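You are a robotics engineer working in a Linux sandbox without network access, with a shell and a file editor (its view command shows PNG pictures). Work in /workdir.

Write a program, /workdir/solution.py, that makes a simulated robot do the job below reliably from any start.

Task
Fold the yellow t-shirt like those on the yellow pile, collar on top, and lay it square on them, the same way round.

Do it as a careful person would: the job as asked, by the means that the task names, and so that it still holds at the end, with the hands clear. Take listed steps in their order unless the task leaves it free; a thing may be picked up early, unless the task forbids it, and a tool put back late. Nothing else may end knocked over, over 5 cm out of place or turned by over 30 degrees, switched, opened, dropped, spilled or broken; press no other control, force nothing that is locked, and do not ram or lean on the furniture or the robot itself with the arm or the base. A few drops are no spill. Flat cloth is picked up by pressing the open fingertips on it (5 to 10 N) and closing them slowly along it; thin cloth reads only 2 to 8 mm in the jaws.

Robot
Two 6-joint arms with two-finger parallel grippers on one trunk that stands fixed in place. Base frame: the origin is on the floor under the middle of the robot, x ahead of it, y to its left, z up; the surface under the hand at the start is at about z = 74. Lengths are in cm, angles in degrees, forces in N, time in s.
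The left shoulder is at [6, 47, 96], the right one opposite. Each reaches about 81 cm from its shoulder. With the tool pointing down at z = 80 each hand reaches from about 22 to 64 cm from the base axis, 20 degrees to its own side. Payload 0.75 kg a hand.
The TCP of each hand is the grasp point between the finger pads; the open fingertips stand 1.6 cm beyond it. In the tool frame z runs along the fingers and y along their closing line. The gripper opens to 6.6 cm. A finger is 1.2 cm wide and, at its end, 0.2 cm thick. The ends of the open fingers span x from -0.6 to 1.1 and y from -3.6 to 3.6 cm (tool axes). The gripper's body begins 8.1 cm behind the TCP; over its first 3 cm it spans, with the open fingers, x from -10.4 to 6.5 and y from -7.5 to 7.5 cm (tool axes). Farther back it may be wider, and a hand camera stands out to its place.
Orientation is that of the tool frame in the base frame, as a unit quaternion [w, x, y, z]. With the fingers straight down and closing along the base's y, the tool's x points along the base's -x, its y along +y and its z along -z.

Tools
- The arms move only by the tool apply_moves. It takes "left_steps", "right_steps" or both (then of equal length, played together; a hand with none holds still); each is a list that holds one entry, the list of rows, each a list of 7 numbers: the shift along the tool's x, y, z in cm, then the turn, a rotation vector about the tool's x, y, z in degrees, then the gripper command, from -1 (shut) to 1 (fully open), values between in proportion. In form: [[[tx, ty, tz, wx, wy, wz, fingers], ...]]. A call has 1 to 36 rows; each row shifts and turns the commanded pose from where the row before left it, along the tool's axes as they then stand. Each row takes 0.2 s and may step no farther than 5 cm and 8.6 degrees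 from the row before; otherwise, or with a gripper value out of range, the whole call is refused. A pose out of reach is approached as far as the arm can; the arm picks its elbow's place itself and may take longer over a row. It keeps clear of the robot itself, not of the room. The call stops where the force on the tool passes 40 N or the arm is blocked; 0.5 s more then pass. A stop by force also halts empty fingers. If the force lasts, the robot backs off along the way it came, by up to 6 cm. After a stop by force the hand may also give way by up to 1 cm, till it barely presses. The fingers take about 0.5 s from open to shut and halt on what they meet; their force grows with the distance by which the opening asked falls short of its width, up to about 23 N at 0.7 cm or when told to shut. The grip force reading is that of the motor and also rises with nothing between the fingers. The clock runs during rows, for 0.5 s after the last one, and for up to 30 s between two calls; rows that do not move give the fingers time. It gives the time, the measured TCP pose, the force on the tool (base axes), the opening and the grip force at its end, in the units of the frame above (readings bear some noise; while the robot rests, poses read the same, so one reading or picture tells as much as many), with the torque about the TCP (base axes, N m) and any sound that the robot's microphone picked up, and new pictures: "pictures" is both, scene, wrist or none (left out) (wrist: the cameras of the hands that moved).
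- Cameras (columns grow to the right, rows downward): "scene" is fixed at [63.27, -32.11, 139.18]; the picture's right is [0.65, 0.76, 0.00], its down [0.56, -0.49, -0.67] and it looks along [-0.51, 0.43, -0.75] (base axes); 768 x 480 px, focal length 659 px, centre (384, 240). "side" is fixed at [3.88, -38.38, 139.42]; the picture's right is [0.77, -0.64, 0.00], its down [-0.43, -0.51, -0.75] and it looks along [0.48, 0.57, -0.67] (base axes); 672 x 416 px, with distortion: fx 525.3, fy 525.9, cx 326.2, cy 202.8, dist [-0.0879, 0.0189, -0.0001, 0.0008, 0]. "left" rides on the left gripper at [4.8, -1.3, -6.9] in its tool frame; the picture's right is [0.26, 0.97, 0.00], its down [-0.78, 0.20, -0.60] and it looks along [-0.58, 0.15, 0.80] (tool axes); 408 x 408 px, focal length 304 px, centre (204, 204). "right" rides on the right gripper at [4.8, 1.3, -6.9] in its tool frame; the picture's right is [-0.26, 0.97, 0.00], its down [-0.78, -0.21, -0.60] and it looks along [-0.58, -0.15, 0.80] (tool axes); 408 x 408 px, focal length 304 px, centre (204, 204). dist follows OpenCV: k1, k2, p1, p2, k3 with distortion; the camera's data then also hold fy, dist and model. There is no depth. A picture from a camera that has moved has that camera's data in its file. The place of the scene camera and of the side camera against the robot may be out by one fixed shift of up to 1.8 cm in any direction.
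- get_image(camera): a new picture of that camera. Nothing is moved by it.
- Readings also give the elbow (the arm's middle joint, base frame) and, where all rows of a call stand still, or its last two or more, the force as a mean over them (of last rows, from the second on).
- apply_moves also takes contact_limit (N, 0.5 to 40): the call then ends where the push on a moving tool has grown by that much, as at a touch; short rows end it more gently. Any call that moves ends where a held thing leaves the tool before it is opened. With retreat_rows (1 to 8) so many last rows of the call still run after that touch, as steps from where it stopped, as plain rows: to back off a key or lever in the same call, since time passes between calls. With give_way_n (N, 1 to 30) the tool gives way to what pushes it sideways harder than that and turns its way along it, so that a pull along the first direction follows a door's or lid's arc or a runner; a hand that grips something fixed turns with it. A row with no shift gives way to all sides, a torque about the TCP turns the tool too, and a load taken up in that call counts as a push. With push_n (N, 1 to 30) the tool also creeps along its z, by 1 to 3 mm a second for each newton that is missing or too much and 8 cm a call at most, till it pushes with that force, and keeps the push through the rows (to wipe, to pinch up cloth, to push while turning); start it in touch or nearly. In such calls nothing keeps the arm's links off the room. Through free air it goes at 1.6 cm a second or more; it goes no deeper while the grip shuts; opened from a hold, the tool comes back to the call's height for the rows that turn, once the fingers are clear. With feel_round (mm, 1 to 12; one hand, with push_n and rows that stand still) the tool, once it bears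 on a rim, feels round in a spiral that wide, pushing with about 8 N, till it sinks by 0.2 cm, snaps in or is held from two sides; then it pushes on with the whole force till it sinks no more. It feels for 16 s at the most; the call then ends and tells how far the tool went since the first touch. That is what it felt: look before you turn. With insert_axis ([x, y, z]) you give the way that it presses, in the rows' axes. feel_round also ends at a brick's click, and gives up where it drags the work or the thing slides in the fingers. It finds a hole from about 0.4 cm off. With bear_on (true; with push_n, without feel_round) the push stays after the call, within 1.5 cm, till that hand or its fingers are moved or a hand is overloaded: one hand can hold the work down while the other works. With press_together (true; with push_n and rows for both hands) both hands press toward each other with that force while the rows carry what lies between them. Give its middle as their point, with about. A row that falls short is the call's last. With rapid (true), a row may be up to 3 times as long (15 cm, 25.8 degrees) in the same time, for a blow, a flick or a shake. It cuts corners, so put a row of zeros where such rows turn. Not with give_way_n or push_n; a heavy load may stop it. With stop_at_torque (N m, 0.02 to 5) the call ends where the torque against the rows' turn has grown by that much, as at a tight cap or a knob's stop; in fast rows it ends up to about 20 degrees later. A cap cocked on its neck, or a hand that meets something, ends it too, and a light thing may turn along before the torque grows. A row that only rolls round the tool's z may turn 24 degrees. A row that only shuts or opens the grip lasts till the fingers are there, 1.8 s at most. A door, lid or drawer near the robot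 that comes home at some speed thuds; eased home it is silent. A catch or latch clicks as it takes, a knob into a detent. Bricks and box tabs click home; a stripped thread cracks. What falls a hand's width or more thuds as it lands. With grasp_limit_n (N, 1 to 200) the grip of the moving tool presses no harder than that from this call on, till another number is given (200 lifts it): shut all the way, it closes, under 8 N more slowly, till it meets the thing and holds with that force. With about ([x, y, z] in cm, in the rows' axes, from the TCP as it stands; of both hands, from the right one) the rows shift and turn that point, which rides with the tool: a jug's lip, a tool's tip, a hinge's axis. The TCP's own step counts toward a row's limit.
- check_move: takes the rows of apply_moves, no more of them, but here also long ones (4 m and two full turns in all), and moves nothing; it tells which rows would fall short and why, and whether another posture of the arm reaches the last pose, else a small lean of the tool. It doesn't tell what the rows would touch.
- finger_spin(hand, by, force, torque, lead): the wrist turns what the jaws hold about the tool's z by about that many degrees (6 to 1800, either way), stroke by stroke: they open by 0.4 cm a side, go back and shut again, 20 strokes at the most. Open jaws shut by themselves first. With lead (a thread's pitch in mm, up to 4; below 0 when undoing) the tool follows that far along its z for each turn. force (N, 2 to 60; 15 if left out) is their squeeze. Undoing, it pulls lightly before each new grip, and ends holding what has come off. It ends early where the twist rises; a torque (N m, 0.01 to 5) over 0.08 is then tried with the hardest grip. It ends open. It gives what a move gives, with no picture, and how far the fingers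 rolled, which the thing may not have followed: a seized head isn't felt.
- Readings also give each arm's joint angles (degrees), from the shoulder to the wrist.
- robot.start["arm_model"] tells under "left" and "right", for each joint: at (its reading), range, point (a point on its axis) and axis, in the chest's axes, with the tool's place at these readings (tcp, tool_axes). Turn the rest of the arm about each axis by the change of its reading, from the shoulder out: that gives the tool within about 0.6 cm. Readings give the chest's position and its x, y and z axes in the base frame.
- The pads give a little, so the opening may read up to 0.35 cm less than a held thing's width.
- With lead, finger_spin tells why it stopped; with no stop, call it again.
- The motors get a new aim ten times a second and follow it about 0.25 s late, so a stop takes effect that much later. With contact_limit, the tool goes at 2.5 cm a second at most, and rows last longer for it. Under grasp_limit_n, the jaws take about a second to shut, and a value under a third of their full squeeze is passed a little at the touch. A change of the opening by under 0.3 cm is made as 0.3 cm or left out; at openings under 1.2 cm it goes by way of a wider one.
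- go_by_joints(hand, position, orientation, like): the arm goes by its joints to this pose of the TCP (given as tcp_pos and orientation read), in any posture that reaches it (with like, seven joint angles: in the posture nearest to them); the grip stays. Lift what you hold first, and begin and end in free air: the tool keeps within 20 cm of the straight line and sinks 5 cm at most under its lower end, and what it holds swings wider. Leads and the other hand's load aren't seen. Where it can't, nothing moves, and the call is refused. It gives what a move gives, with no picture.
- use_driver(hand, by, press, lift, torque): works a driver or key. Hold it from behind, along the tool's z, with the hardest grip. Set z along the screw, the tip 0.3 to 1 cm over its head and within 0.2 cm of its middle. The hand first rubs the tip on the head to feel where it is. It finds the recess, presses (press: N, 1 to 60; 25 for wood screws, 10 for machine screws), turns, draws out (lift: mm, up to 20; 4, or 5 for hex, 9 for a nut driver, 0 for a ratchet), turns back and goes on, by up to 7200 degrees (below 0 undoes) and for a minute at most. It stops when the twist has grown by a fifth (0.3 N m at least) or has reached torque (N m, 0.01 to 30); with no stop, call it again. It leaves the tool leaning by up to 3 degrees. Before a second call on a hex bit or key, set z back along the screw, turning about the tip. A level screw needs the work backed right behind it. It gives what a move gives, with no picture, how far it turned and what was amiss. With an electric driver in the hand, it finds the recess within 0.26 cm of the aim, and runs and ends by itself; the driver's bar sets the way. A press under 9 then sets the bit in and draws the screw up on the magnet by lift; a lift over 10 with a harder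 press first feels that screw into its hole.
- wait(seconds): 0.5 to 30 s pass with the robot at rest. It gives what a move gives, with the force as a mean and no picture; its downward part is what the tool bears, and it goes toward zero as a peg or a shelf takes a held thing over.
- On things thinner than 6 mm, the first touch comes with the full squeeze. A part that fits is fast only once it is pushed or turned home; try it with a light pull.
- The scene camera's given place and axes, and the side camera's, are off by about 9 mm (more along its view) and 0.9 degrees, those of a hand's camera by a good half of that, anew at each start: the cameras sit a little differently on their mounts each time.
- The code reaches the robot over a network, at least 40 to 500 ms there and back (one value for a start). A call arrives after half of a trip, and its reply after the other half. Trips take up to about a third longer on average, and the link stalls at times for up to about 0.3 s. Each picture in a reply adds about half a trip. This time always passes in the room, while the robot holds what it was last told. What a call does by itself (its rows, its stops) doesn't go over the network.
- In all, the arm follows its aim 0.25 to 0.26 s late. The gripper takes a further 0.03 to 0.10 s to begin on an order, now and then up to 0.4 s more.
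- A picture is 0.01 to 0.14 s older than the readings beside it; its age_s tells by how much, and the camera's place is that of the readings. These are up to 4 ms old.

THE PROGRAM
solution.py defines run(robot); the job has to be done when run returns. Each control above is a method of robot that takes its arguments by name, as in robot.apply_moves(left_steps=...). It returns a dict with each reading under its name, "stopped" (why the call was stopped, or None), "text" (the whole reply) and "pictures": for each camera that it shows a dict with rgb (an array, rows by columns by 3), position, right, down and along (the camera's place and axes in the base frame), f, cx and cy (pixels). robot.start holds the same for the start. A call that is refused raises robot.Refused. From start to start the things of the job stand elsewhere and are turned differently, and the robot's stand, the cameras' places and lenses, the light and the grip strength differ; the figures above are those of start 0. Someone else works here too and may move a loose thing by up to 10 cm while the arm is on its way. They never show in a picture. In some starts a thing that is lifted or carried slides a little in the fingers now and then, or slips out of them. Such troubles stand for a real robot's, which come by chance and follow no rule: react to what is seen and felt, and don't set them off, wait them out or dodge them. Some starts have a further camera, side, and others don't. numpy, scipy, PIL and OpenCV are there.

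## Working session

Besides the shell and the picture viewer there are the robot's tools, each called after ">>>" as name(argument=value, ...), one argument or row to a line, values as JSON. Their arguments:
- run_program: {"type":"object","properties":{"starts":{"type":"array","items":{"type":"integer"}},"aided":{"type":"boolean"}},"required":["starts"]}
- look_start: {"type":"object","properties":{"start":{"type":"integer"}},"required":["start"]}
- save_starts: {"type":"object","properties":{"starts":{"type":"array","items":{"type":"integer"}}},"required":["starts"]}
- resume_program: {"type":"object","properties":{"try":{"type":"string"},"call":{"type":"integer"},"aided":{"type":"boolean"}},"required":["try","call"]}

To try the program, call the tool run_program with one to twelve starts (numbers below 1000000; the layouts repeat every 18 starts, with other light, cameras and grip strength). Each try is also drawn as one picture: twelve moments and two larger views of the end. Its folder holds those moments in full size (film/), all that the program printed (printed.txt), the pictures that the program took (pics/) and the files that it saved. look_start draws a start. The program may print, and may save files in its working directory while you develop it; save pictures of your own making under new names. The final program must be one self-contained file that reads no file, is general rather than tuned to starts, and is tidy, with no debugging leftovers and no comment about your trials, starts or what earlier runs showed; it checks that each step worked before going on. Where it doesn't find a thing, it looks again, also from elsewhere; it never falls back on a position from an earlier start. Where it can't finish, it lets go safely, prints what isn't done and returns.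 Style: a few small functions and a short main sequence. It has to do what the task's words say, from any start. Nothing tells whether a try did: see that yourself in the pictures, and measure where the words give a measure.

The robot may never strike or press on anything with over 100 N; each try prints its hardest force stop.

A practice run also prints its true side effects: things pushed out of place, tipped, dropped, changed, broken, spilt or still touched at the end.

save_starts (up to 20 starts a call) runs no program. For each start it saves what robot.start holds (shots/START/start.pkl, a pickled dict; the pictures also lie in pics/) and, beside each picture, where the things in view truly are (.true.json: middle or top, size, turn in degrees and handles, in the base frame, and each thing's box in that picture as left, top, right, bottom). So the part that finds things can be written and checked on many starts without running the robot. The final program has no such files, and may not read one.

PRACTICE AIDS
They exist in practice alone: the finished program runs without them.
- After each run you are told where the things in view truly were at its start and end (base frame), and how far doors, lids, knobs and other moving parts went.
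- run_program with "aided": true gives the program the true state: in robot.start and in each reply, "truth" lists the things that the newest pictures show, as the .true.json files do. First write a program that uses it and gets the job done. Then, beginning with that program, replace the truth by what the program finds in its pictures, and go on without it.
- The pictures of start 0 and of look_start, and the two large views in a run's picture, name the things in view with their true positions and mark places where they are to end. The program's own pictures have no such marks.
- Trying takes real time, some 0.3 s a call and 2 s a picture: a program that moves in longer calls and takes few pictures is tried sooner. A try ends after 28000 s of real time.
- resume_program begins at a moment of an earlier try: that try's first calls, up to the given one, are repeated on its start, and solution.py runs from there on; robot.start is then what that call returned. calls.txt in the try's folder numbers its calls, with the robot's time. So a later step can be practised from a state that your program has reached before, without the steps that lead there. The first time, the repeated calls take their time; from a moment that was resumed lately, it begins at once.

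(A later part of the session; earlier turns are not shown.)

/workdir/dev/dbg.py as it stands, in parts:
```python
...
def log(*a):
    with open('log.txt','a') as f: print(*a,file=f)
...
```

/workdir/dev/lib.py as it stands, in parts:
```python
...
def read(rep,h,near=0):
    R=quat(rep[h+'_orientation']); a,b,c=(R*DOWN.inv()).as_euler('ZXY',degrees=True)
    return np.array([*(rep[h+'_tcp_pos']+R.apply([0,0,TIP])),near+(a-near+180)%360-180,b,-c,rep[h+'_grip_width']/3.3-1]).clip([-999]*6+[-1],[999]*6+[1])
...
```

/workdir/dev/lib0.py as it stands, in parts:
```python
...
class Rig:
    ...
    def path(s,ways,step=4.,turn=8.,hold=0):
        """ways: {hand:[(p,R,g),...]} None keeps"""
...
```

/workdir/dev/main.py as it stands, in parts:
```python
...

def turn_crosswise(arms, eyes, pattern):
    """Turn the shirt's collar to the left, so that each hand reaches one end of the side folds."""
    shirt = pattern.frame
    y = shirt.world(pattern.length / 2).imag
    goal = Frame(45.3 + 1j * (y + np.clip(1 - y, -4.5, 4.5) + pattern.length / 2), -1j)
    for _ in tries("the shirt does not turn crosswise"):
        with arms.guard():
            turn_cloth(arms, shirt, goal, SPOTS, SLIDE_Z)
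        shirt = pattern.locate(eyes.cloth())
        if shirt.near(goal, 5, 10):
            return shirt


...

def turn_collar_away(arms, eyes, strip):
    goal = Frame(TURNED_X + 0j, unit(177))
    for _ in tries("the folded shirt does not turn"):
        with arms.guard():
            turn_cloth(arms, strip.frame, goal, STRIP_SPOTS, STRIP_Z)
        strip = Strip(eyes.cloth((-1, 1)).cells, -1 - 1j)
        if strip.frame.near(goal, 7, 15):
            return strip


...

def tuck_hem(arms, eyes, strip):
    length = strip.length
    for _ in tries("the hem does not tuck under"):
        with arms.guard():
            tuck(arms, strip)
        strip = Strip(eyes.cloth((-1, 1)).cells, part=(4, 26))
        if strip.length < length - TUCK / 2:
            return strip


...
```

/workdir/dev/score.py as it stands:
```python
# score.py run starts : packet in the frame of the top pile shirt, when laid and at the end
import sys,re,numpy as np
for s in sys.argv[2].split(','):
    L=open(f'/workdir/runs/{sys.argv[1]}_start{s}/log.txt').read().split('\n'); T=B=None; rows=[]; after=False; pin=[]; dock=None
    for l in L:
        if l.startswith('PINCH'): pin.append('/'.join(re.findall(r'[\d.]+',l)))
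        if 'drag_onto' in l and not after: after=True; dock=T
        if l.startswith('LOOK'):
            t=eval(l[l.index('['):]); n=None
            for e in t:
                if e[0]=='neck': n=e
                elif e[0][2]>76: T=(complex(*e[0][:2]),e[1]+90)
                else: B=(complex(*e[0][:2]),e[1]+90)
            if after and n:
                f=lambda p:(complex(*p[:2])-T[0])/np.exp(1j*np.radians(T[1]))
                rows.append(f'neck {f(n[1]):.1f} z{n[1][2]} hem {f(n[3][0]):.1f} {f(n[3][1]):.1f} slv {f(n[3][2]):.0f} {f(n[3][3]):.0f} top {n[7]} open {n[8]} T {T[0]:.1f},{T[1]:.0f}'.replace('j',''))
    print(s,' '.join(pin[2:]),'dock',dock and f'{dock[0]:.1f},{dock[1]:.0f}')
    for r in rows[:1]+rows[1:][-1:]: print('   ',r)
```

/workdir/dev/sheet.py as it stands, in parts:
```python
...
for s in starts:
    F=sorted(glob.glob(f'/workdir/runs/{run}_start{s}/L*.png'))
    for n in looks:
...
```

>>> run_program(
  starts=[0,1,2,3,4,5,6,7,9,11,13,16],
  aided=true,
)

```text
start 0: the program ran to its end; ended at 311 s after 111 calls; force stops 0; side effects: none; picture: runs/021_start0/film.png
truly, at the start (base frame, cm): yellow t-shirt middle [42.2, -7.2, 74.2], its own corners (two of the hem, then the upper outer ends) [[66.1, -22.8, 74.2], [64.6, 10.4, 74.2], [29.6, 17.4, 74.3], [31.9, -33.0, 74.3]], the middle of its top edge [21.9, -8.2, 74.2], 100% lying open; folded yellow t-shirt middle [37.2, -45.5, 77.1], turned -57.0 degrees; letter cube middle [26.1, 32.8, 75.6], turned -86.0 degrees; round bead middle [30.5, 35.2, 75.7], turned -74.0 degrees; folded yellow t-shirt middle [37.5, -46.6, 75.0], turned -59.0 degrees; beadable pen middle [40.8, 40.0, 83.0], turned -90.0 degrees; letter cube middle [26.1, 37.6, 75.6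], turned -90.0 degrees; end ball middle [30.5, 40.0, 75.7], turned -90.0 degrees; pin board middle [28.3, 40.0, 74.7], turned -90.0 degrees; letter cube middle [26.1, 42.4, 75.6], turned -94.0 degrees; round bead middle [30.5, 44.8, 75.7], turned -82.0 degrees; letter cube middle [26.1, 47.2, 75.6], turned -98.0 degrees
truly, at the end (base frame, cm): yellow t-shirt middle [36.3, -47.1, 79.4], its own corners (two of the hem, then the upper outer ends) [[41.1, -41.8, 79.0], [48.1, -49.5, 79.2], [38.6, -42.9, 80.7], [38.2, -42.4, 80.8]], the middle of its top edge [46.9, -43.8, 78.6], 29% lying open; folded yellow t-shirt middle [37.1, -46.1, 77.1], turned -66.0 degrees; letter cube middle [26.1, 32.8, 75.6], turned -86.0 degrees; round bead middle [30.5, 35.2, 75.7], turned -74.0 degrees; beadable pen middle [40.8, 40.0, 83.0], turned -90.0 degrees; letter cube middle [26.1, 37.6, 75.6], turned -90.0 degrees; folded yellow t-shirt middle [36.9, -46.1, 75.0], turned -67.0 degrees; end ball middle [30.5, 40.0, 75.7], turned -90.0 degrees; letter cube middle [26.1, 42.4, 75.6], turned -94.0 degrees; pin board middle [28.3, 40.0, 74.7], turned -90.0 degrees

start 1: the program ran to its end; ended at 414 s after 148 calls; force stops 1, the hardest at 40 N; side effects: none; picture: runs/021_start1/film.png
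truly, at the start (base frame, cm): yellow t-shirt middle [41.7, 2.0, 74.2], its own corners (two of the hem, then the upper outer ends) [[65.7, -13.5, 74.2], [63.9, 19.8, 74.2], [28.9, 26.6, 74.3], [31.5, -23.8, 74.3]], the middle of its top edge [21.4, 0.9, 74.2], 100% lying open; letter cube middle [26.1, 37.8, 75.6], turned -86.0 degrees; round bead middle [30.5, 40.2, 75.7], turned -74.0 degrees; folded yellow t-shirt middle [42.4, -41.2, 77.1], turned -121.0 degrees; beadable pen middle [40.8, 45.0, 83.0], turned -90.0 degrees; folded yellow t-shirt middle [41.7, -41.4, 75.0], turned -124.0 degrees; letter cube middle [26.1, 42.6, 75.6], turned -90.0 degrees; end ball middle [30.5, 45.0, 75.7], turned -90.0 degrees; pin board middle [28.3, 45.0, 74.7], turned -90.0 degrees; letter cube middle [26.1, 47.4, 75.6], turned -94.0 degrees; round bead middle [30.5, 49.8, 75.7], turned -82.0 degrees; letter cube middle [26.1, 52.2, 75.6], turned -98.0 degrees
truly, at the end (base frame, cm): yellow t-shirt middle [41.6, -40.8, 79.7], its own corners (two of the hem, then the upper outer ends) [[44.5, -40.1, 79.8], [43.7, -46.1, 79.1], [45.4, -42.1, 78.9], [45.5, -35.4, 81.8]], the middle of its top edge [50.9, -44.9, 78.8], 27% lying open; folded yellow t-shirt middle [41.5, -41.3, 77.1], turned -113.0 degrees; letter cube middle [26.1, 37.8, 75.6], turned -86.0 degrees; round bead middle [30.5, 40.2, 75.7], turned -74.0 degrees; folded yellow t-shirt middle [41.8, -41.8, 75.0], turned -114.0 degrees; beadable pen middle [40.8, 45.0, 83.0], turned -90.0 degrees; letter cube middle [26.1, 42.6, 75.6], turned -90.0 degrees
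A move was cut short: stopped in row 2 (right hand): the force on the tool passed its limit at 40 N (the readings are from after the stop); the commanded pose is now the measured one

start 2: the program ran to its end; ended at 293 s after 106 calls; force stops 0; side effects: none; picture: runs/021_start2/film.png
truly, at the start (base frame, cm): yellow t-shirt middle [41.7, 2.0, 74.2], its own corners (two of the hem, then the upper outer ends) [[65.7, -13.4, 74.2], [63.9, 19.8, 74.2], [28.9, 26.6, 74.3], [31.5, -23.8, 74.3]], the middle of its top edge [21.4, 0.9, 74.2], 100% lying open; letter cube middle [26.1, 37.8, 75.6], turned -86.0 degrees; round bead middle [30.5, 40.2, 75.7], turned -74.0 degrees; beadable pen middle [40.8, 45.0, 83.0], turned -90.0 degrees; folded yellow t-shirt middle [34.1, -44.0, 77.1], turned -75.0 degrees; letter cube middle [26.1, 42.6, 75.6], turned -90.0 degrees; end ball middle [30.5, 45.0, 75.7], turned -90.0 degrees; folded yellow t-shirt middle [34.3, -44.3, 75.0], turned -77.0 degrees; pin board middle [28.3, 45.0, 74.7], turned -90.0 degrees; letter cube middle [26.1, 47.4, 75.6], turned -94.0 degrees; round bead middle [30.5, 49.8, 75.7], turned -82.0 degrees
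truly, at the end (base frame, cm): yellow t-shirt middle [33.2, -43.9, 79.8], its own corners (two of the hem, then the upper outer ends) [[32.8, -39.8, 79.9], [40.0, -46.8, 79.7], [36.7, -38.3, 80.8], [35.6, -38.0, 81.9]], the middle of its top edge [44.8, -44.0, 77.9], 27% lying open; folded yellow t-shirt middle [32.8, -44.9, 77.1], turned -77.0 degrees; folded yellow t-shirt middle [33.5, -43.4, 75.0], turned -78.0 degrees; letter cube middle [26.1, 37.8, 75.6], turned -86.0 degrees; round bead middle [30.5, 40.2, 75.7], turned -74.0 degrees; beadable pen middle [40.8, 45.0, 83.0], turned -90.0 degrees; letter cube middle [26.1, 42.6, 75.6], turned -90.0 degrees

start 3: the program ran to its end; ended at 384 s after 135 calls; force stops 0; side effects: none; picture: runs/021_start3/film.png
truly, at the start (base frame, cm): yellow t-shirt middle [41.7, -3.0, 74.2], its own corners (two of the hem, then the upper outer ends) [[65.7, -18.5, 74.2], [63.9, 14.8, 74.2], [28.9, 21.6, 74.3], [31.5, -28.8, 74.3]], the middle of its top edge [21.4, -4.1, 74.2], 100% lying open; folded yellow t-shirt middle [44.6, -45.1, 77.1], turned -113.0 degrees; folded yellow t-shirt middle [44.0, -45.3, 75.0], turned -115.0 degrees; letter cube middle [26.1, 32.8, 75.6], turned -86.0 degrees; round bead middle [30.5, 35.2, 75.7], turned -74.0 degrees; letter cube middle [26.1, 37.6, 75.6], turned -90.0 degrees; beadable pen middle [40.8, 40.0, 83.0], turned -90.0 degrees; end ball middle [30.5, 40.0, 75.7], turned -90.0 degrees; pin board middle [28.3, 40.0, 74.7], turned -90.0 degrees
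truly, at the end (base frame, cm): yellow t-shirt middle [42.5, -44.7, 79.5], its own corners (two of the hem, then the upper outer ends) [[49.8, -46.2, 78.9], [49.8, -49.8, 79.6], [48.2, -42.5, 79.2], [46.4, -40.4, 80.8]], the middle of its top edge [51.7, -50.8, 78.4], 28% lying open; beadable pen middle [40.8, 40.0, 83.0], turned -90.0 degrees; end ball middle [30.5, 40.0, 75.7], turned -90.0 degrees; folded yellow t-shirt middle [43.5, -45.2, 77.1], turned -108.0 degrees; letter cube middle [26.1, 42.4, 75.6], turned -94.0 degrees; pin board middle [28.3, 40.0, 74.7], turned -90.0 degrees

start 4: the program ran to its end; ended at 344 s after 129 calls; force stops 0; side effects: none; picture: runs/021_start4/film.png
truly, at the start (base frame, cm): yellow t-shirt middle [46.7, -8.0, 74.2], its own corners (two of the hem, then the upper outer ends) [[70.7, -23.4, 74.2], [68.9, 9.8, 74.2], [33.9, 16.6, 74.3], [36.5, -33.8, 74.3]], the middle of its top edge [26.4, -9.1, 74.2], 100% lying open; letter cube middle [31.1, 27.8, 75.6], turned -86.0 degrees; round bead middle [35.5, 30.2, 75.7], turned -74.0 degrees; letter cube middle [31.1, 32.6, 75.6], turned -90.0 degrees; folded yellow t-shirt middle [57.6, -51.8, 77.1], turned -117.0 degrees; folded yellow t-shirt middle [56.9, -52.0, 75.0], turned -119.0 degrees; end ball middle [35.5, 35.0, 75.7], turned -90.0 degrees
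truly, at the end (base frame, cm): yellow t-shirt middle [55.6, -51.7, 79.7], its own corners (two of the hem, then the upper outer ends) [[56.2, -48.5, 80.0], [59.0, -60.6, 79.9], [61.4, -51.9, 78.7], [61.3, -46.2, 82.2]], the middle of its top edge [65.3, -56.7, 78.3], 30% lying open; letter cube middle [31.1, 27.8, 75.6], turned -86.0 degrees; letter cube middle [31.1, 32.6, 75.6], turned -90.0 degrees; round bead middle [35.5, 30.2, 75.7], turned -74.0 degrees; beadable pen middle [45.8, 35.0, 83.0], turned -90.0 degrees; end ball middle [35.5, 35.0, 75.7], turned -90.0 degrees; letter cube middle [31.1, 37.4, 75.6], turned -94.0 degrees; pin board middle [33.3, 35.0, 74.7], turned -90.0 degrees; round bead middle [35.5, 39.8, 75.7], turned -82.0 degrees

start 5: the program ran to its end; ended at 298 s after 111 calls; force stops 0; side effects: none; picture: runs/021_start5/film.png
truly, at the start (base frame, cm): yellow t-shirt middle [41.7, 2.0, 74.2], its own corners (two of the hem, then the upper outer ends) [[65.7, -13.5, 74.2], [63.9, 19.8, 74.2], [28.9, 26.6, 74.3], [31.5, -23.8, 74.3]], the middle of its top edge [21.4, 0.9, 74.2], 100% lying open; letter cube middle [26.1, 37.8, 75.6], turned -86.0 degrees; round bead middle [30.5, 40.2, 75.7], turned -74.0 degrees; beadable pen middle [40.8, 45.0, 83.0], turned -90.0 degrees; letter cube middle [26.1, 42.6, 75.6], turned -90.0 degrees; end ball middle [30.5, 45.0, 75.7], turned -90.0 degrees; pin board middle [28.3, 45.0, 74.7], turned -90.0 degrees; letter cube middle [26.1, 47.4, 75.6], turned -94.0 degrees; round bead middle [30.5, 49.8, 75.7], turned -82.0 degrees; folded yellow t-shirt middle [38.7, -43.3, 77.1], turned -117.0 degrees; letter cube middle [26.1, 52.2, 75.6], turned -98.0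 degrees; folded yellow t-shirt middle [38.1, -43.5, 75.0], turned -120.0 degrees
truly, at the end (base frame, cm): yellow t-shirt middle [59.3, 0.7, 75.0], its own corners (two of the hem, then the upper outer ends) [[50.7, 1.2, 74.2], [47.5, -3.6, 74.5], [68.4, 4.4, 74.8], [69.3, 6.4, 75.4]], the middle of its top edge [77.4, 0.0, 74.2], 39% lying open; folded yellow t-shirt middle [38.4, -44.0, 77.1], turned -109.0 degrees; letter cube middle [26.1, 37.8, 75.6], turned -86.0 degrees; round bead middle [30.5, 40.2, 75.7], turned -74.0 degrees; folded yellow t-shirt middle [37.8, -44.2, 75.0], turned -112.0 degrees; beadable pen middle [40.8, 45.0, 83.0], turned -90.0 degrees; letter cube middle [26.1, 42.6, 75.6], turned -90.0 degrees
A move was cut short: stopped in row 10 (right hand): the arm was blocked; the commanded pose is now the measured one
A move was cut short: stopped in row 11 (right hand): the arm was blocked; the commanded pose is now the measured one
A move was cut short: stopped in row 11 (right hand): the arm was blocked; the commanded pose is now the measured one
A move was cut short: stopped in row 11 (right hand): the arm was blocked; the commanded pose is now the measured one
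A move was cut short: stopped in row 11 (right hand): the arm was blocked; the commanded pose is now the measured one
A move was cut short: stopped in row 11 (right hand): the arm was blocked; the commanded pose is now the measured one
A move was cut short: stopped in row 11 (right hand): the arm was blocked; the commanded pose is now the measured one
A move was cut short: stopped in row 11 (right hand): the arm was blocked; the commanded pose is now the measured one
Not done: the pile does not get to its place

start 6: the program ran to its end; ended at 335 s after 124 calls; force stops 0; side effects: none; picture: runs/021_start6/film.png
truly, at the start (base frame, cm): yellow t-shirt middle [41.7, 2.0, 74.2], its own corners (two of the hem, then the upper outer ends) [[65.7, -13.5, 74.2], [63.9, 19.8, 74.2], [28.9, 26.6, 74.3], [31.5, -23.8, 74.3]], the middle of its top edge [21.4, 0.9, 74.2], 100% lying open; letter cube middle [26.1, 37.8, 75.6], turned -86.0 degrees; round bead middle [30.5, 40.2, 75.7], turned -74.0 degrees; beadable pen middle [40.8, 45.0, 83.0], turned -90.0 degrees; letter cube middle [26.1, 42.6, 75.6], turned -90.0 degrees; end ball middle [30.5, 45.0, 75.7], turned -90.0 degrees; pin board middle [28.3, 45.0, 74.7], turned -90.0 degrees; letter cube middle [26.1, 47.4, 75.6], turned -94.0 degrees; round bead middle [30.5, 49.8, 75.7], turned -82.0 degrees
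truly, at the end (base frame, cm): yellow t-shirt middle [48.8, -38.4, 79.5], its own corners (two of the hem, then the upper outer ends) [[55.0, -36.7, 80.1], [57.7, -46.2, 78.7], [54.6, -38.6, 78.7], [48.6, -30.8, 81.6]], the middle of its top edge [58.7, -36.4, 79.0], 29% lying open; letter cube middle [26.1, 37.8, 75.6], turned -86.0 degrees; round bead middle [30.5, 40.2, 75.7], turned -74.0 degrees; beadable pen middle [40.8, 45.0, 83.0], turned -90.0 degrees

start 7: the program ran to its end; ended at 296 s after 106 calls; force stops 0; side effects: none; picture: runs/021_start7/film.png
truly, at the start (base frame, cm): yellow t-shirt middle [41.7, 2.0, 74.2], its own corners (two of the hem, then the upper outer ends) [[65.7, -13.5, 74.2], [63.9, 19.8, 74.2], [28.9, 26.6, 74.3], [31.5, -23.8, 74.3]], the middle of its top edge [21.4, 0.9, 74.2], 100% lying open; beadable pen middle [40.8, 45.0, 83.0], turned -90.0 degrees; end ball middle [30.5, 45.0, 75.7], turned -90.0 degrees; pin board middle [28.3, 45.0, 74.7], turned -90.0 degrees; round bead middle [30.5, 49.8, 75.7], turned -82.0 degrees; leaflet middle [74.2, 41.5, 87.3], turned -90.0 degrees; letter cube middle [26.1, 52.2, 75.6], turned -98.0 degrees
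truly, at the end (base frame, cm): yellow t-shirt middle [45.3, -45.8, 79.5], its own corners (two of the hem, then the upper outer ends) [[50.7, -40.6, 79.2], [52.6, -47.6, 79.8], [49.9, -44.8, 80.5], [49.4, -46.3, 79.1]], the middle of its top edge [55.6, -43.1, 78.3], 30% lying open; letter cube middle [26.1, 37.8, 75.6], turned -86.0 degrees; folded yellow t-shirt middle [45.5, -46.3, 77.1], turned -74.0 degrees; round bead middle [30.5, 40.2, 75.7], turned -74.0 degrees; beadable pen middle [40.8, 45.0, 83.0], turned -90.0 degrees; letter cube middle [26.1, 42.6, 75.6], turned -90.0 degrees; folded yellow t-shirt middle [45.2, -44.6, 75.0], turned -75.0 degrees

start 9: the program ran to its end; ended at 356 s after 124 calls; force stops 0; side effects: none; picture: runs/021_start9/film.png
truly, at the start (base frame, cm): yellow t-shirt middle [41.7, 2.0, 74.2], its own corners (two of the hem, then the upper outer ends) [[65.7, -13.5, 74.2], [63.9, 19.8, 74.2], [28.9, 26.6, 74.3], [31.5, -23.8, 74.3]], the middle of its top edge [21.4, 0.9, 74.2], 100% lying open; letter cube middle [26.1, 37.8, 75.6], turned -86.0 degrees; round bead middle [30.5, 40.2, 75.7], turned -74.0 degrees; beadable pen middle [40.8, 45.0, 83.0], turned -90.0 degrees; letter cube middle [26.1, 42.6, 75.6], turned -90.0 degrees; end ball middle [30.5, 45.0, 75.7], turned -90.0 degrees; folded yellow t-shirt middle [44.9, -42.2, 77.1], turned -114.0 degrees; pin board middle [28.3, 45.0, 74.7], turned -90.0 degrees; folded yellow t-shirt middle [44.3, -42.4, 75.0], turned -117.0 degrees; letter cube middle [26.1, 47.4, 75.6], turned -94.0 degrees; round bead middle [30.5, 49.8, 75.7], turned -82.0 degrees; letter cube middle [26.1, 52.2, 75.6], turned -98.0 degrees
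truly, at the end (base frame, cm): yellow t-shirt middle [42.7, -41.0, 79.8], its own corners (two of the hem, then the upper outer ends) [[48.6, -41.2, 79.2], [51.2, -48.3, 79.2], [46.6, -40.0, 81.5], [44.8, -38.7, 81.4]], the middle of its top edge [51.8, -45.1, 78.9], 27% lying open; folded yellow t-shirt middle [42.8, -41.6, 77.1], turned -111.0 degrees; letter cube middle [26.1, 37.8, 75.6], turned -86.0 degrees; round bead middle [30.5, 40.2, 75.7], turned -74.0 degrees
A move was cut short: stopped in row 11 (right hand): the arm was blocked; the commanded pose is now the measured one

start 11: the program ran to its end; ended at 460 s after 172 calls; force stops 1, the hardest at 40 N; side effects: none; picture: runs/021_start11/film.png
truly, at the start (base frame, cm): yellow t-shirt middle [46.7, -8.0, 74.2], its own corners (two of the hem, then the upper outer ends) [[70.7, -23.4, 74.2], [68.9, 9.8, 74.2], [33.9, 16.6, 74.3], [36.5, -33.8, 74.3]], the middle of its top edge [26.4, -9.1, 74.2], 100% lying open; letter cube middle [31.1, 27.8, 75.6], turned -86.0 degrees; round bead middle [35.5, 30.2, 75.7], turned -74.0 degrees; folded yellow t-shirt middle [58.3, -47.7, 77.1], turned -89.0 degrees; letter cube middle [31.1, 32.6, 75.6], turned -90.0 degrees; beadable pen middle [45.8, 35.0, 83.0], turned -90.0 degrees; folded yellow t-shirt middle [58.2, -48.5, 75.0], turned -91.0 degrees; end ball middle [35.5, 35.0, 75.7], turned -90.0 degrees; pin board middle [33.3, 35.0, 74.7], turned -90.0 degrees; letter cube middle [31.1, 37.4, 75.6], turned -94.0 degrees; round bead middle [35.5, 39.8, 75.7], turned -82.0 degrees; letter cube middle [31.1, 42.2, 75.6], turned -98.0 degrees
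truly, at the end (base frame, cm): yellow t-shirt middle [56.8, -48.3, 79.4], its own corners (two of the hem, then the upper outer ends) [[66.7, -45.7, 78.8], [67.5, -52.0, 79.4], [59.9, -45.2, 80.7], [57.8, -42.0, 81.4]], the middle of its top edge [67.2, -49.7, 79.3], 28% lying open; letter cube middle [31.1, 27.8, 75.6], turned -86.0 degrees; letter cube middle [31.1, 32.6, 75.6], turned -90.0 degrees; round bead middle [35.5, 30.2, 75.7], turned -74.0 degrees; beadable pen middle [45.8, 35.0, 83.0], turned -90.0 degrees; end ball middle [35.5, 35.0, 75.7], turned -90.0 degrees; letter cube middle [31.1, 37.4, 75.6], turned -94.0 degrees; pin board middle [33.3, 35.0, 74.7], turned -90.0 degrees; round bead middle [35.5, 39.8, 75.7], turned -82.0 degrees; letter cube middle [31.1, 42.2, 75.6], turned -98.0 degrees
A move was cut short: a hand gets no hold of the cloth

start 13: the program ran to its end; ended at 354 s after 132 calls; force stops 1, the hardest at 40 N; side effects: none; picture: runs/021_start13/film.png
truly, at the start (base frame, cm): yellow t-shirt middle [41.7, 2.0, 74.2], its own corners (two of the hem, then the upper outer ends) [[65.7, -13.5, 74.2], [63.9, 19.8, 74.2], [28.9, 26.6, 74.3], [31.5, -23.8, 74.3]], the middle of its top edge [21.4, 0.9, 74.2], 100% lying open; folded yellow t-shirt middle [35.8, -37.7, 77.1], turned -58.0 degrees; folded yellow t-shirt middle [36.1, -38.9, 75.0], turned -61.0 degrees; letter cube middle [26.1, 37.8, 75.6], turned -86.0 degrees; round bead middle [30.5, 40.2, 75.7], turned -74.0 degrees; letter cube middle [26.1, 42.6, 75.6], turned -90.0 degrees
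truly, at the end (base frame, cm): yellow t-shirt middle [34.1, -37.9, 79.5], its own corners (two of the hem, then the upper outer ends) [[41.4, -32.7, 79.2], [43.6, -38.1, 79.3], [36.7, -32.4, 80.5], [32.5, -30.5, 80.9]], the middle of its top edge [44.2, -33.4, 78.3], 28% lying open; folded yellow t-shirt middle [35.2, -37.9, 77.1], turned -60.0 degrees; folded yellow t-shirt middle [35.0, -38.2, 75.0], turned -61.0 degrees; letter cube middle [26.1, 37.8, 75.6], turned -86.0 degrees; round bead middle [30.5, 40.2, 75.7], turned -74.0 degrees; beadable pen middle [40.8, 45.0, 83.0], turned -90.0 degrees; letter cube middle [26.1, 42.6, 75.6], turned -90.0 degrees
A move was cut short: stopped in row 2 (left hand): the force on the tool passed its limit at 40 N (the readings are from after the stop); the commanded pose is now the measured one

start 16: the program ran to its end; ended at 415 s after 156 calls; force stops 1, the hardest at 44 N; side effects: none; picture: runs/021_start16/film.png
truly, at the start (base frame, cm): yellow t-shirt middle [41.7, -3.0, 74.2], its own corners (two of the hem, then the upper outer ends) [[65.7, -18.5, 74.2], [63.9, 14.8, 74.2], [28.9, 21.6, 74.3], [31.5, -28.8, 74.3]], the middle of its top edge [21.4, -4.1, 74.2], 100% lying open; letter cube middle [26.1, 32.8, 75.6], turned -86.0 degrees; round bead middle [30.5, 35.2, 75.7], turned -74.0 degrees; beadable pen middle [40.8, 40.0, 83.0], turned -90.0 degrees; letter cube middle [26.1, 37.6, 75.6], turned -90.0 degrees; end ball middle [30.5, 40.0, 75.7], turned -90.0 degrees; pin board middle [28.3, 40.0, 74.7], turned -90.0 degrees; letter cube middle [26.1, 42.4, 75.6], turned -94.0 degrees; round bead middle [30.5, 44.8, 75.7], turned -82.0 degrees; letter cube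 middle [26.1, 47.2, 75.6], turned -98.0 degrees; folded yellow t-shirt middle [39.0, -47.8, 77.1], turned -103.0 degrees
truly, at the end (base frame, cm): yellow t-shirt middle [37.7, -47.5, 79.5], its own corners (two of the hem, then the upper outer ends) [[41.9, -45.9, 79.4], [47.4, -59.3, 79.0], [40.3, -53.9, 79.0], [42.7, -45.0, 81.6]], the middle of its top edge [46.3, -54.2, 78.8], 27% lying open; folded yellow t-shirt middle [38.7, -48.0, 77.1], turned -109.0 degrees; letter cube middle [26.1, 32.8, 75.6], turned -86.0 degrees; beadable pen middle [40.8, 40.0, 83.0], turned -90.0 degrees; round bead middle [30.5, 35.2, 75.7], turned -74.0 degrees; letter cube middle [26.1, 37.6, 75.6], turned -90.0 degrees; folded yellow t-shirt middle [38.5, -47.6, 75.0], turned -107.0 degrees; end ball middle [30.5, 40.0, 75.7], turned -90.0 degrees; letter cube middle [26.1, 42.4, 75.6], turned -94.0 degrees
A move was cut short: stopped in row 3 (right hand): the held thing left the tool; the commanded pose is now the measured one
A move was cut short: stopped in row 3 (left hand): the force on the tool passed its limit at 44 N (the readings are from after the stop) (hand on the other arm); the commanded pose is now the measured one
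```

```bash
cd /workdir
python3 dev/pick.py 021 0,1,2,3,4,6,7,9,11,13,16 f2,shove,tuck,dock,laid,end 2400; grep -H ERR runs/021_*/log.txt | grep -v 'shut_on.*left the tool' | sed 's/runs.021_start//; s/.log.txt//; s/; the commanded.*//; s/(the readings[^)]*)//; s/out of reach, approached as far as the arm can//' | tr -s ' ' | cut -c1-260 | awk '!s[$1 $2]++' | head -40
```

```text
1: 33 fold_sides/fold_side/pinch t=89 r [ 51.7 -18.6 74.9 92.2 -5.4 27.7 0.3] off [-0.8 0.5 -0.3 0.2 6.7 0.1] F [-3.7 -0.5 1.6] w 4.24 ERR stopped in row 2 (right hand): the force on the tool passed its limit at 40 N 
11: 46 fold_side/pinch/shut_on t=115 r [ 52. -24.7 74. 90.6 -1.2 26.9 -1. ] off [ 0.2 0.1 -0. -0.5 0.2 0.4] F [-1.5 -0.8 4.5] w 1.65 ERR stopped in row 3 (right hand): the force on the tool passed its limit at 40 N 
11: 48 fold_sides/guard/let_go t=120 l [ 52.1 11.8 75.8 -88.7 -1.6 27. -1. ] off [-0.1 -0.1 -0.9 -0.1 -0.6 -0.1] F [0.4 0.2 0.1] w 0.3 ERR stopped in row 1 (right hand): the held thing left the tool
13: 57 tuck/take/pinch t=158 l [ 48.2 7.4 75.6 -91.1 0.8 23. 0.6] off [-0.9 0.2 -1. 0.1 -2. -1.4] F [-4.5 3.5 4.6] w 3.51 ERR stopped in row 2 (left hand): the force on the tool passed its limit at 40 N 
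13:103 take/pinch/shut_on t=277 l [ 56. 7.2 74.8 -68.7 0.4 22.6 -1. ] off [ 0.2 -0.5 -0. 0. -0. 0.6] F [-2. 1. 9.6] w 0.22 ERR right hand : row 7 (row 7: joint 2 at its end (1 is at the shoulder); short by 0.0 cm and 0.0 degrees)
13:123 put_pile_back/slide/push_pile t=328 r [ 25.3 -23.1 76. 112. 2. -15.9 1. ] off [ 0.5 -2. -1.7 -0.5 0.3 -0.4] F [ 0.9 0.5 -3.5] w 6.59 ERR right hand : row 1 (row 1: the arm would meet the robot's body; short by 2.0 cm and 0.0 degrees)
16: 39 fold_sides/fold_side t=107 l [ 52.2 18.4 75.3 -82.8 -16. 30.3 -1. ] off [-3.8 -0.2 2.3 0.1 3.8 -0.5] F [-0.3 -0.1 -3.6] w 0.3 ERR stopped in row 3 (right hand): the held thing left the tool
16: 72 make_room/shove/slide t=189 l [ 61. 5.5 74.3 -64.8 -2.7 48.9 1. ] off [-10.1 0.4 1. 6.7 -5.3 -25.3] F [-0.4 1. 5.1] w 6.55 ERR stopped in row 3 (left hand): the force on the tool passed its limit at 44 N (hand on the other arm)
16:135 slide/push_pile/hover t=351 l [ 25.7 7.6 75.2 -74.3 -2.8 17.7 1. ] off [-0.7 0.2 0.1 -2.1 -0.1 -0.9] F [-0.2 2. 8.4] w 6.58 ERR left hand : row 3 (row 3: the arm would meet the robot's body; short by 0.6 cm and 0.0 degrees)
16:137 put_pile_back/slide/push_pile t=353 l [ 25.7 7.6 75.2 -74.3 -2.8 17.7 1. ] off [-0.1 0.1 -0.4 0.1 -0.2 0.2] F [ 0.9 -0.4 1.5] w 6.58 ERR left hand : row 2 (row 2: the arm would meet the robot's body; short by 0.0 cm and 0.0 degrees)
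5: 63 slide/push_pile/hover t=197 r [ 38.1 -58.2 78.6 79.2 0.9 16.5 1. ] off [-0.2 2. 8.9 2.9 -0.2 0.1] F [ 1.3 -0.9 -1.8] w 6.59 ERR stopped in row 10 (right hand): the arm was blocked
5: 68 slide/push_pile/hover t=208 r [ 39.5 -58.3 78.6 77.7 1. 16.5 1. ] off [-0. 1.7 8.3 2.7 -0.3 -1. ] F [ 2.1 -0.6 -1.5] w 6.59 ERR stopped in row 11 (right hand): the arm was blocked
5: 73 slide/push_pile/hover t=218 r [ 39.6 -58.3 78.6 77.6 1. 16.5 1. ] off [-0.4 1.7 9. 1.8 -0.3 -0.9] F [ 2.1 -0.3 -1.4] w 6.59 ERR stopped in row 11 (right hand): the arm was blocked
5: 78 slide/push_pile/hover t=230 r [ 39.5 -58.3 78.6 77.5 1. 16.5 1. ] off [ 0.8 1.8 4.5 3.2 -1.1 -0.5] F [ 1.1 -2. -1. ] w 6.59 ERR stopped in row 11 (right hand): the arm was blocked
5: 83 slide/push_pile/hover t=241 r [ 39.5 -58.4 78.6 77.4 1. 16.5 1. ] off [-0. 1.8 8.8 2.9 -0.2 -0.8] F [ 1.7 -0.5 -2.3] w 6.59 ERR stopped in row 11 (right hand): the arm was blocked
5: 88 slide/push_pile/hover t=252 r [ 39.4 -58.4 78.6 77.7 1. 16.5 1. ] off [ 0. 1.8 8.3 2.6 -0.5 -0.9] F [ 2.1 -0.1 -1. ] w 6.59 ERR stopped in row 11 (right hand): the arm was blocked
5: 93 slide/push_pile/hover t=262 r [ 38.4 -58.1 78.6 78.1 0.9 16.5 1. ] off [-0.4 1.5 9.1 1.6 -0.3 -1.1] F [ 2.2 -1.3 -1.4] w 6.59 ERR stopped in row 11 (right hand): the arm was blocked
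5: 98 slide/push_pile/hover t=273 r [ 39.7 -58.3 78.6 77.9 1. 16.5 1. ] off [ 0. 1.9 7.6 3.1 -0.2 -0.4] F [ 2.7 -0.1 -1. ] w 6.59 ERR stopped in row 11 (right hand): the arm was blocked
6: 89 take/pinch/shut_on t=240 l [ 57.3 6.4 75.6 -70.1 1. 23.7 0.3] off [-0.1 -0.2 -1. 0. -0.5 -0.1] F [-7.1 4.5 9.6] w 4.19 ERR right hand : row 5 (row 5: joint 2 at its end (1 is at the shoulder); short by 0.0 cm and 0.0 degrees)
6: 91 take/pinch/shut_on t=243 l [ 57.1 6.2 74.6 -69.9 0.5 23.3 -1. ] off [ 0.3 -0.3 -0. -0.3 0.5 0.4] F [-2.9 1.8 8.9] w 2.91 ERR right hand : row 4 (row 4: joint 2 at its end (1 is at the shoulder); short by 0.0 cm and 0.0 degrees)
6: 94 take/pinch/shut_on t=252 l [ 57.7 5.4 74.7 -69.7 1.1 24.3 -1. ] off [ 0.9 -0.9 -0. 0.3 1.1 1.3] F [-6.4 4.2 9.4] w 0.41 ERR left hand : row 2 (row 2: joint 2 at its end (1 is at the shoulder); short by 0.0 cm and 0.0 degrees)
6: 95 take/pinch/shut_on t=254 l [ 57.7 5.4 74.7 -69.7 1.1 24.3 -1. ] off [ 0. -0.3 -0. -0.1 0.2 0.2] F [-0.1 1.5 8.2] w 0.22 ERR right hand : row 1 (row 1: joint 2 at its end (1 is at the shoulder); short by 0.0 cm and 0.0 degrees)
6: 96 take/pinch/shut_on t=255 l [ 57.7 5.4 74.7 -69.7 1.1 24.3 -1. ] off [-0. -0.3 -0.1 -0.3 0. 0.3] F [ 8.1 -5.7 9.7] w 0.22 ERR right hand : row 1 (row 1: joint 2 at its end (1 is at the shoulder); short by 0.0 cm and 0.0 degrees)
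6:108 put_pile_back/slide/push_pile t=286 l [ 24.4 -5.2 76. -59.2 1.1 9.8 1. ] off [ 0.8 -0.7 -1.8 0.7 0.2 -0.7] F [ 3.5 -6.8 -1. ] w 6.59 ERR left hand : row 1 (row 1: the arm would meet the robot's body; short by 1.1 cm and 0.0 degrees)
7: 77 take/pinch/shut_on t=214 l [ 57.7 7.2 74.5 -65.4 -0.3 22.1 -1. ] off [ 1.2 -1. -0. 0.1 1. 1.6] F [-2.3 2.5 11.5] w 0.35 ERR right hand : row 3 (row 3: joint 2 at its end (1 is at the shoulder); short by 0.0 cm and 0.0 degrees)
7: 78 take/pinch/shut_on t=216 l [ 57.7 7.2 74.5 -65.4 -0.3 22.1 -1. ] off [ 0.2 -0.3 -0. 0.1 0.4 0.7] F [ 6.6 -3.8 9.8] w 0.25 ERR right hand : row 2 (row 2: joint 2 at its end (1 is at the shoulder); short by 0.0 cm and 0.0 degrees)
9: 63 slide/push_pile/hover t=184 r [ 45.2 -58.1 78.6 72.5 -0.4 10.5 1. ] off [-0.6 0.7 6.6 0.2 1. 0.3] F [ 2.1 -0.4 -1.6] w 6.6 ERR stopped in row 11 (right hand): the arm was blockedTraceback (most recent call last):
  File "/workdir/dev/pick.py", line 19, in <module>
    p=complex(re.findall(r'PILE \D*([\d.]+[+-][\d.]+j)',' '.join(L))[-1]); b=(p.real-17,p.real+17,p.imag-17,p.imag+17)
              ~~~~~~~~~~~~~~~~~~~~~~~~~~~~~~~~~~~~~~~~~~~~~~~~~~~~~~^^^^
IndexError: list index out of range
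```

View /tmp/a.png

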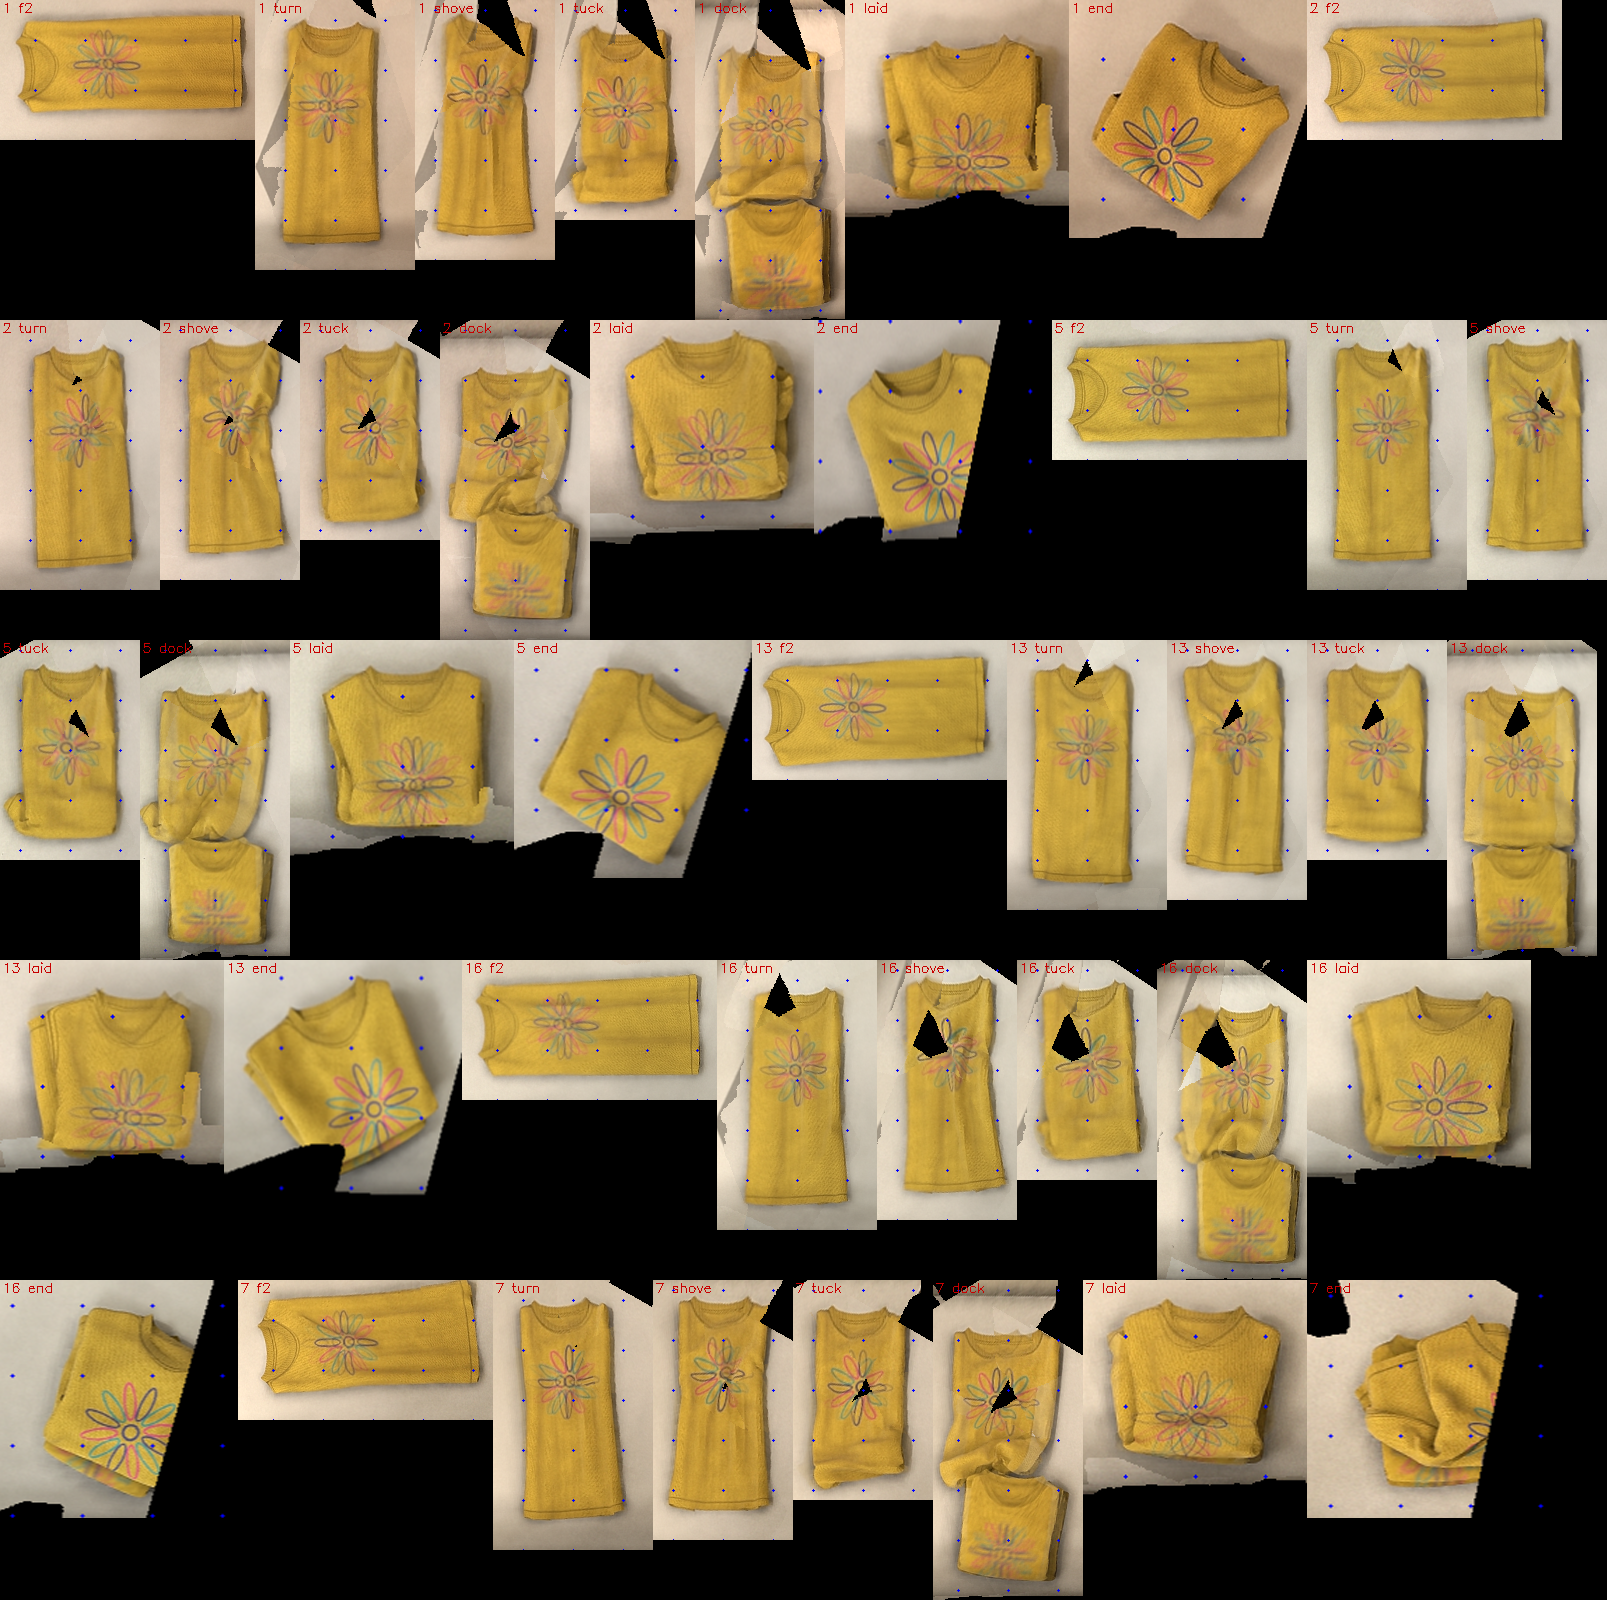

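```bash
cd /workdir && cat > dev/pick.py <<'E'
# pick.py run starts tag[,tag] [width]: ortho looks chosen by stage. tags: spin f1 f2 turn shove tuck dock laid end
import sys,glob,re,cv2,os,numpy as np
run,starts,tags=sys.argv[1],sys.argv[2].split(','),sys.argv[3].split(','); W=int(sys.argv[4]) if len(sys.argv)>4 else 1900
if os.path.exists('/tmp/a.png'): os.remove('/tmp/a.png')
BOX=dict(spin=(18,73,-26,28),f1=(28,74,-24,28),f2=(30,58,-24,27),turn=(22,74,-14,14),shove=(32,85,-13,13),tuck=(40,85,-13,13),dock=(30,84,-13,13),laid=(16,48,-16,16))
ims=[]
for s in starts:
    d=f'/workdir/runs/{run}_start{s}'; L=open(d+'/log.txt').read().split('\n')
    looks=[(int(m[1]),m[2]) for m in (re.match(r'LOOK (\d+) call \d+ (\S+)',l) for l in L) if m]
    for t in tags:
        key,i=dict(spin=('crosswise',-1),f1=('fold_sides',0),f2=('fold_sides',-1),turn=('collar_away',-1),shove=('make_room',-1),tuck=('tuck_hem',-1),dock=('lay_on',0),laid=('lay_on',-1),end=('',-1))[t]
        try: n=[k for k,c in looks if key in c][i]
        except IndexError: continue
        im=cv2.imread(f'{d}/L{n:02d}.png')
        if t=='end':
            p=complex(re.findall(r'PILE [\d.]+ ([\d.]+[+-][\d.]+j)',' '.join(L))[-1]); b=(p.real-17,p.real+17,p.imag-17,p.imag+17)
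        else: b=BOX[t]
        o=cv2.warpAffine(im,np.array([[1,0,-(34-b[3])*5],[0,1,-(86-b[1])*5]],float),(int((b[3]-b[2])*5),int((b[1]-b[0])*5)))
        if t in('laid','end'): o=cv2.resize(o,None,fx=1.45,fy=1.45,interpolation=cv2.INTER_CUBIC)
        if t=='f2': o=np.ascontiguousarray(np.rot90(o,-1))
        cv2.putText(o,f'{s} {t}',(2,12),0,.45,(0,0,200),1); ims.append(o)
H=max(i.shape[0] for i in ims); rows=[[]]
for i in ims:
    if sum(j.shape[1] for j in rows[-1])+i.shape[1]>W: rows.append([])
    rows[-1].append(np.pad(i,((0,H-i.shape[0]),(0,0),(0,0))))
rows=[np.hstack(r) for r in rows]; w=max(r.shape[1] for r in rows)
cv2.imwrite('/tmp/a.png',np.vstack([np.pad(r,((0,0),(0,w-r.shape[1]),(0,0))) for r in rows]))
E
python3 dev/pick.py 021 0,1,2,3,4,6,7,9,11,13,16 f2,shove,tuck,dock,laid,end 2030 && python3 dev/score.py 021 0,1,2,3,4,6,7,9,11,13,16 | sed 's/ slv.* top/ top/; s/ dock.*//' | cut -c1-130
```

```text
0 0.59/0.74 0.7/0.7
    neck 10.1+11.7 z78.6 hem 5.4+15.8 9.3+6.1 top 81.9 open 0.29 T 31.2-12.5,-3
    neck 9.9-1.9 z78.6 hem 5.4+2.3 8.7-7.6 top 81.9 open 0.29 T 37.1-46.1,24
1 0.2 0.18 0.62/0.22 0.24 0.62/0.62 0.28/0.22
    neck 10.0+1.1 z79.1 hem 2.3+3.0 3.8-3.1 top 82.9 open 0.27 T 31.1-1.1,6
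    neck 10.1+0.4 z78.8 hem 2.3+2.3 3.9-3.6 top 82.4 open 0.27 T 41.5-41.3,-23
2 0.57/0.74 0.51/0.72 0.22/0.49
    neck 11.8-1.0 z78.0 hem 1.2+5.7 6.6-3.0 top 83.1 open 0.28 T 31.2-2.0,2
    neck 11.9-1.8 z77.9 hem 1.1+5.0 6.6-3.5 top 83.2 open 0.27 T 32.8-44.9,13
3 0.68/0.7 0.46/0.37 0.31/0.2
    neck 10.1+10.9 z78.4 hem 6.8+14.7 7.9+11.2 top 82.3 open 0.29 T 32.6-13.2,3
    neck 9.5-2.8 z78.4 hem 6.3+1.0 7.4-2.4 top 82.4 open 0.28 T 43.5-45.2,-18
4 0.65/0.48 0.29/0.31
    neck 10.3+0.0 z78.3 hem -0.8+5.3 5.8-5.7 top 82.7 open 0.31 T 30.7+1.1,0
    neck 7.7-53.0 z78.3 hem 3.5-41.5 0.3-53.5 top 83.0 open 0.3 T 33.6-13.5,28
6 0.36/0.76 2.91/3.02 1.09/0.69 0.78/0.36 0.41/0.34 0.22/0.34 0.22/0.34
    neck 9.7-0.9 z79.0 hem 5.9-0.4 6.5-10.3 top 82.5 open 0.29 T 31.6+0.3,4
    neck 6.7-33.1 z79.0 hem 3.4-31.3 0.5-40.7 top 82.5 open 0.29 T 35.1-12.3,33
7 0.69/0.69 0.76/1.15 0.35/0.55 0.25/0.44
    neck 10.3+0.5 z78.3 hem 6.2+4.6 6.2-2.9 top 82.0 open 0.3 T 32.3-1.7,6
    neck 10.6+0.3 z78.3 hem 6.6+4.0 6.5-3.2 top 82.1 open 0.3 T 45.5-46.3,16
9 0.63/0.39 0.27/0.18
    neck 9.6+0.7 z78.9 hem 5.3+3.1 10.2-2.7 top 82.5 open 0.28 T 32.8+0.5,4
    neck 9.7-0.0 z78.9 hem 5.3+2.5 10.2-3.2 top 82.5 open 0.27 T 42.8-41.6,-21
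11 0.28 0.3/0.0 1.27 0.0 0.0 3.65 2.77 1.65 0.0 0.35/0.25 0.65/0.62 0.3/0.57
    neck 10.4-0.1 z79.3 hem 10.0+3.7 10.7-2.2 top 82.6 open 0.28 T 32.9+0.8,-4
    neck 5.3-29.5 z79.3 hem 7.5-26.1 4.0-31.4 top 82.7 open 0.28 T 43.9-30.9,41
13 0.18/0.3 0.3 0.0/0.63 0.33/0.74 0.22/0.18 0.22/0.18
    neck 10.0-0.3 z78.3 hem 7.9+1.7 7.2-4.2 top 82.3 open 0.28 T 32.0-1.7,3
    neck 10.0-0.6 z78.3 hem 8.0+1.4 7.2-4.4 top 82.4 open 0.28 T 35.2-37.9,30
16 3.7 2.7 0.05 0.23 1.9 0.2 0.2/0.35 0.2 0.28 0.7/0.65 0.6/0.33 0.4/0.42
    neck 9.1-2.9 z78.8 hem 2.4+3.5 11.8-7.5 top 82.6 open 0.27 T 31.3-3.3,7
    neck 9.2-3.4 z78.8 hem 2.3+3.0 11.9-7.9 top 82.7 open 0.27 T 38.7-48.0,-19
```

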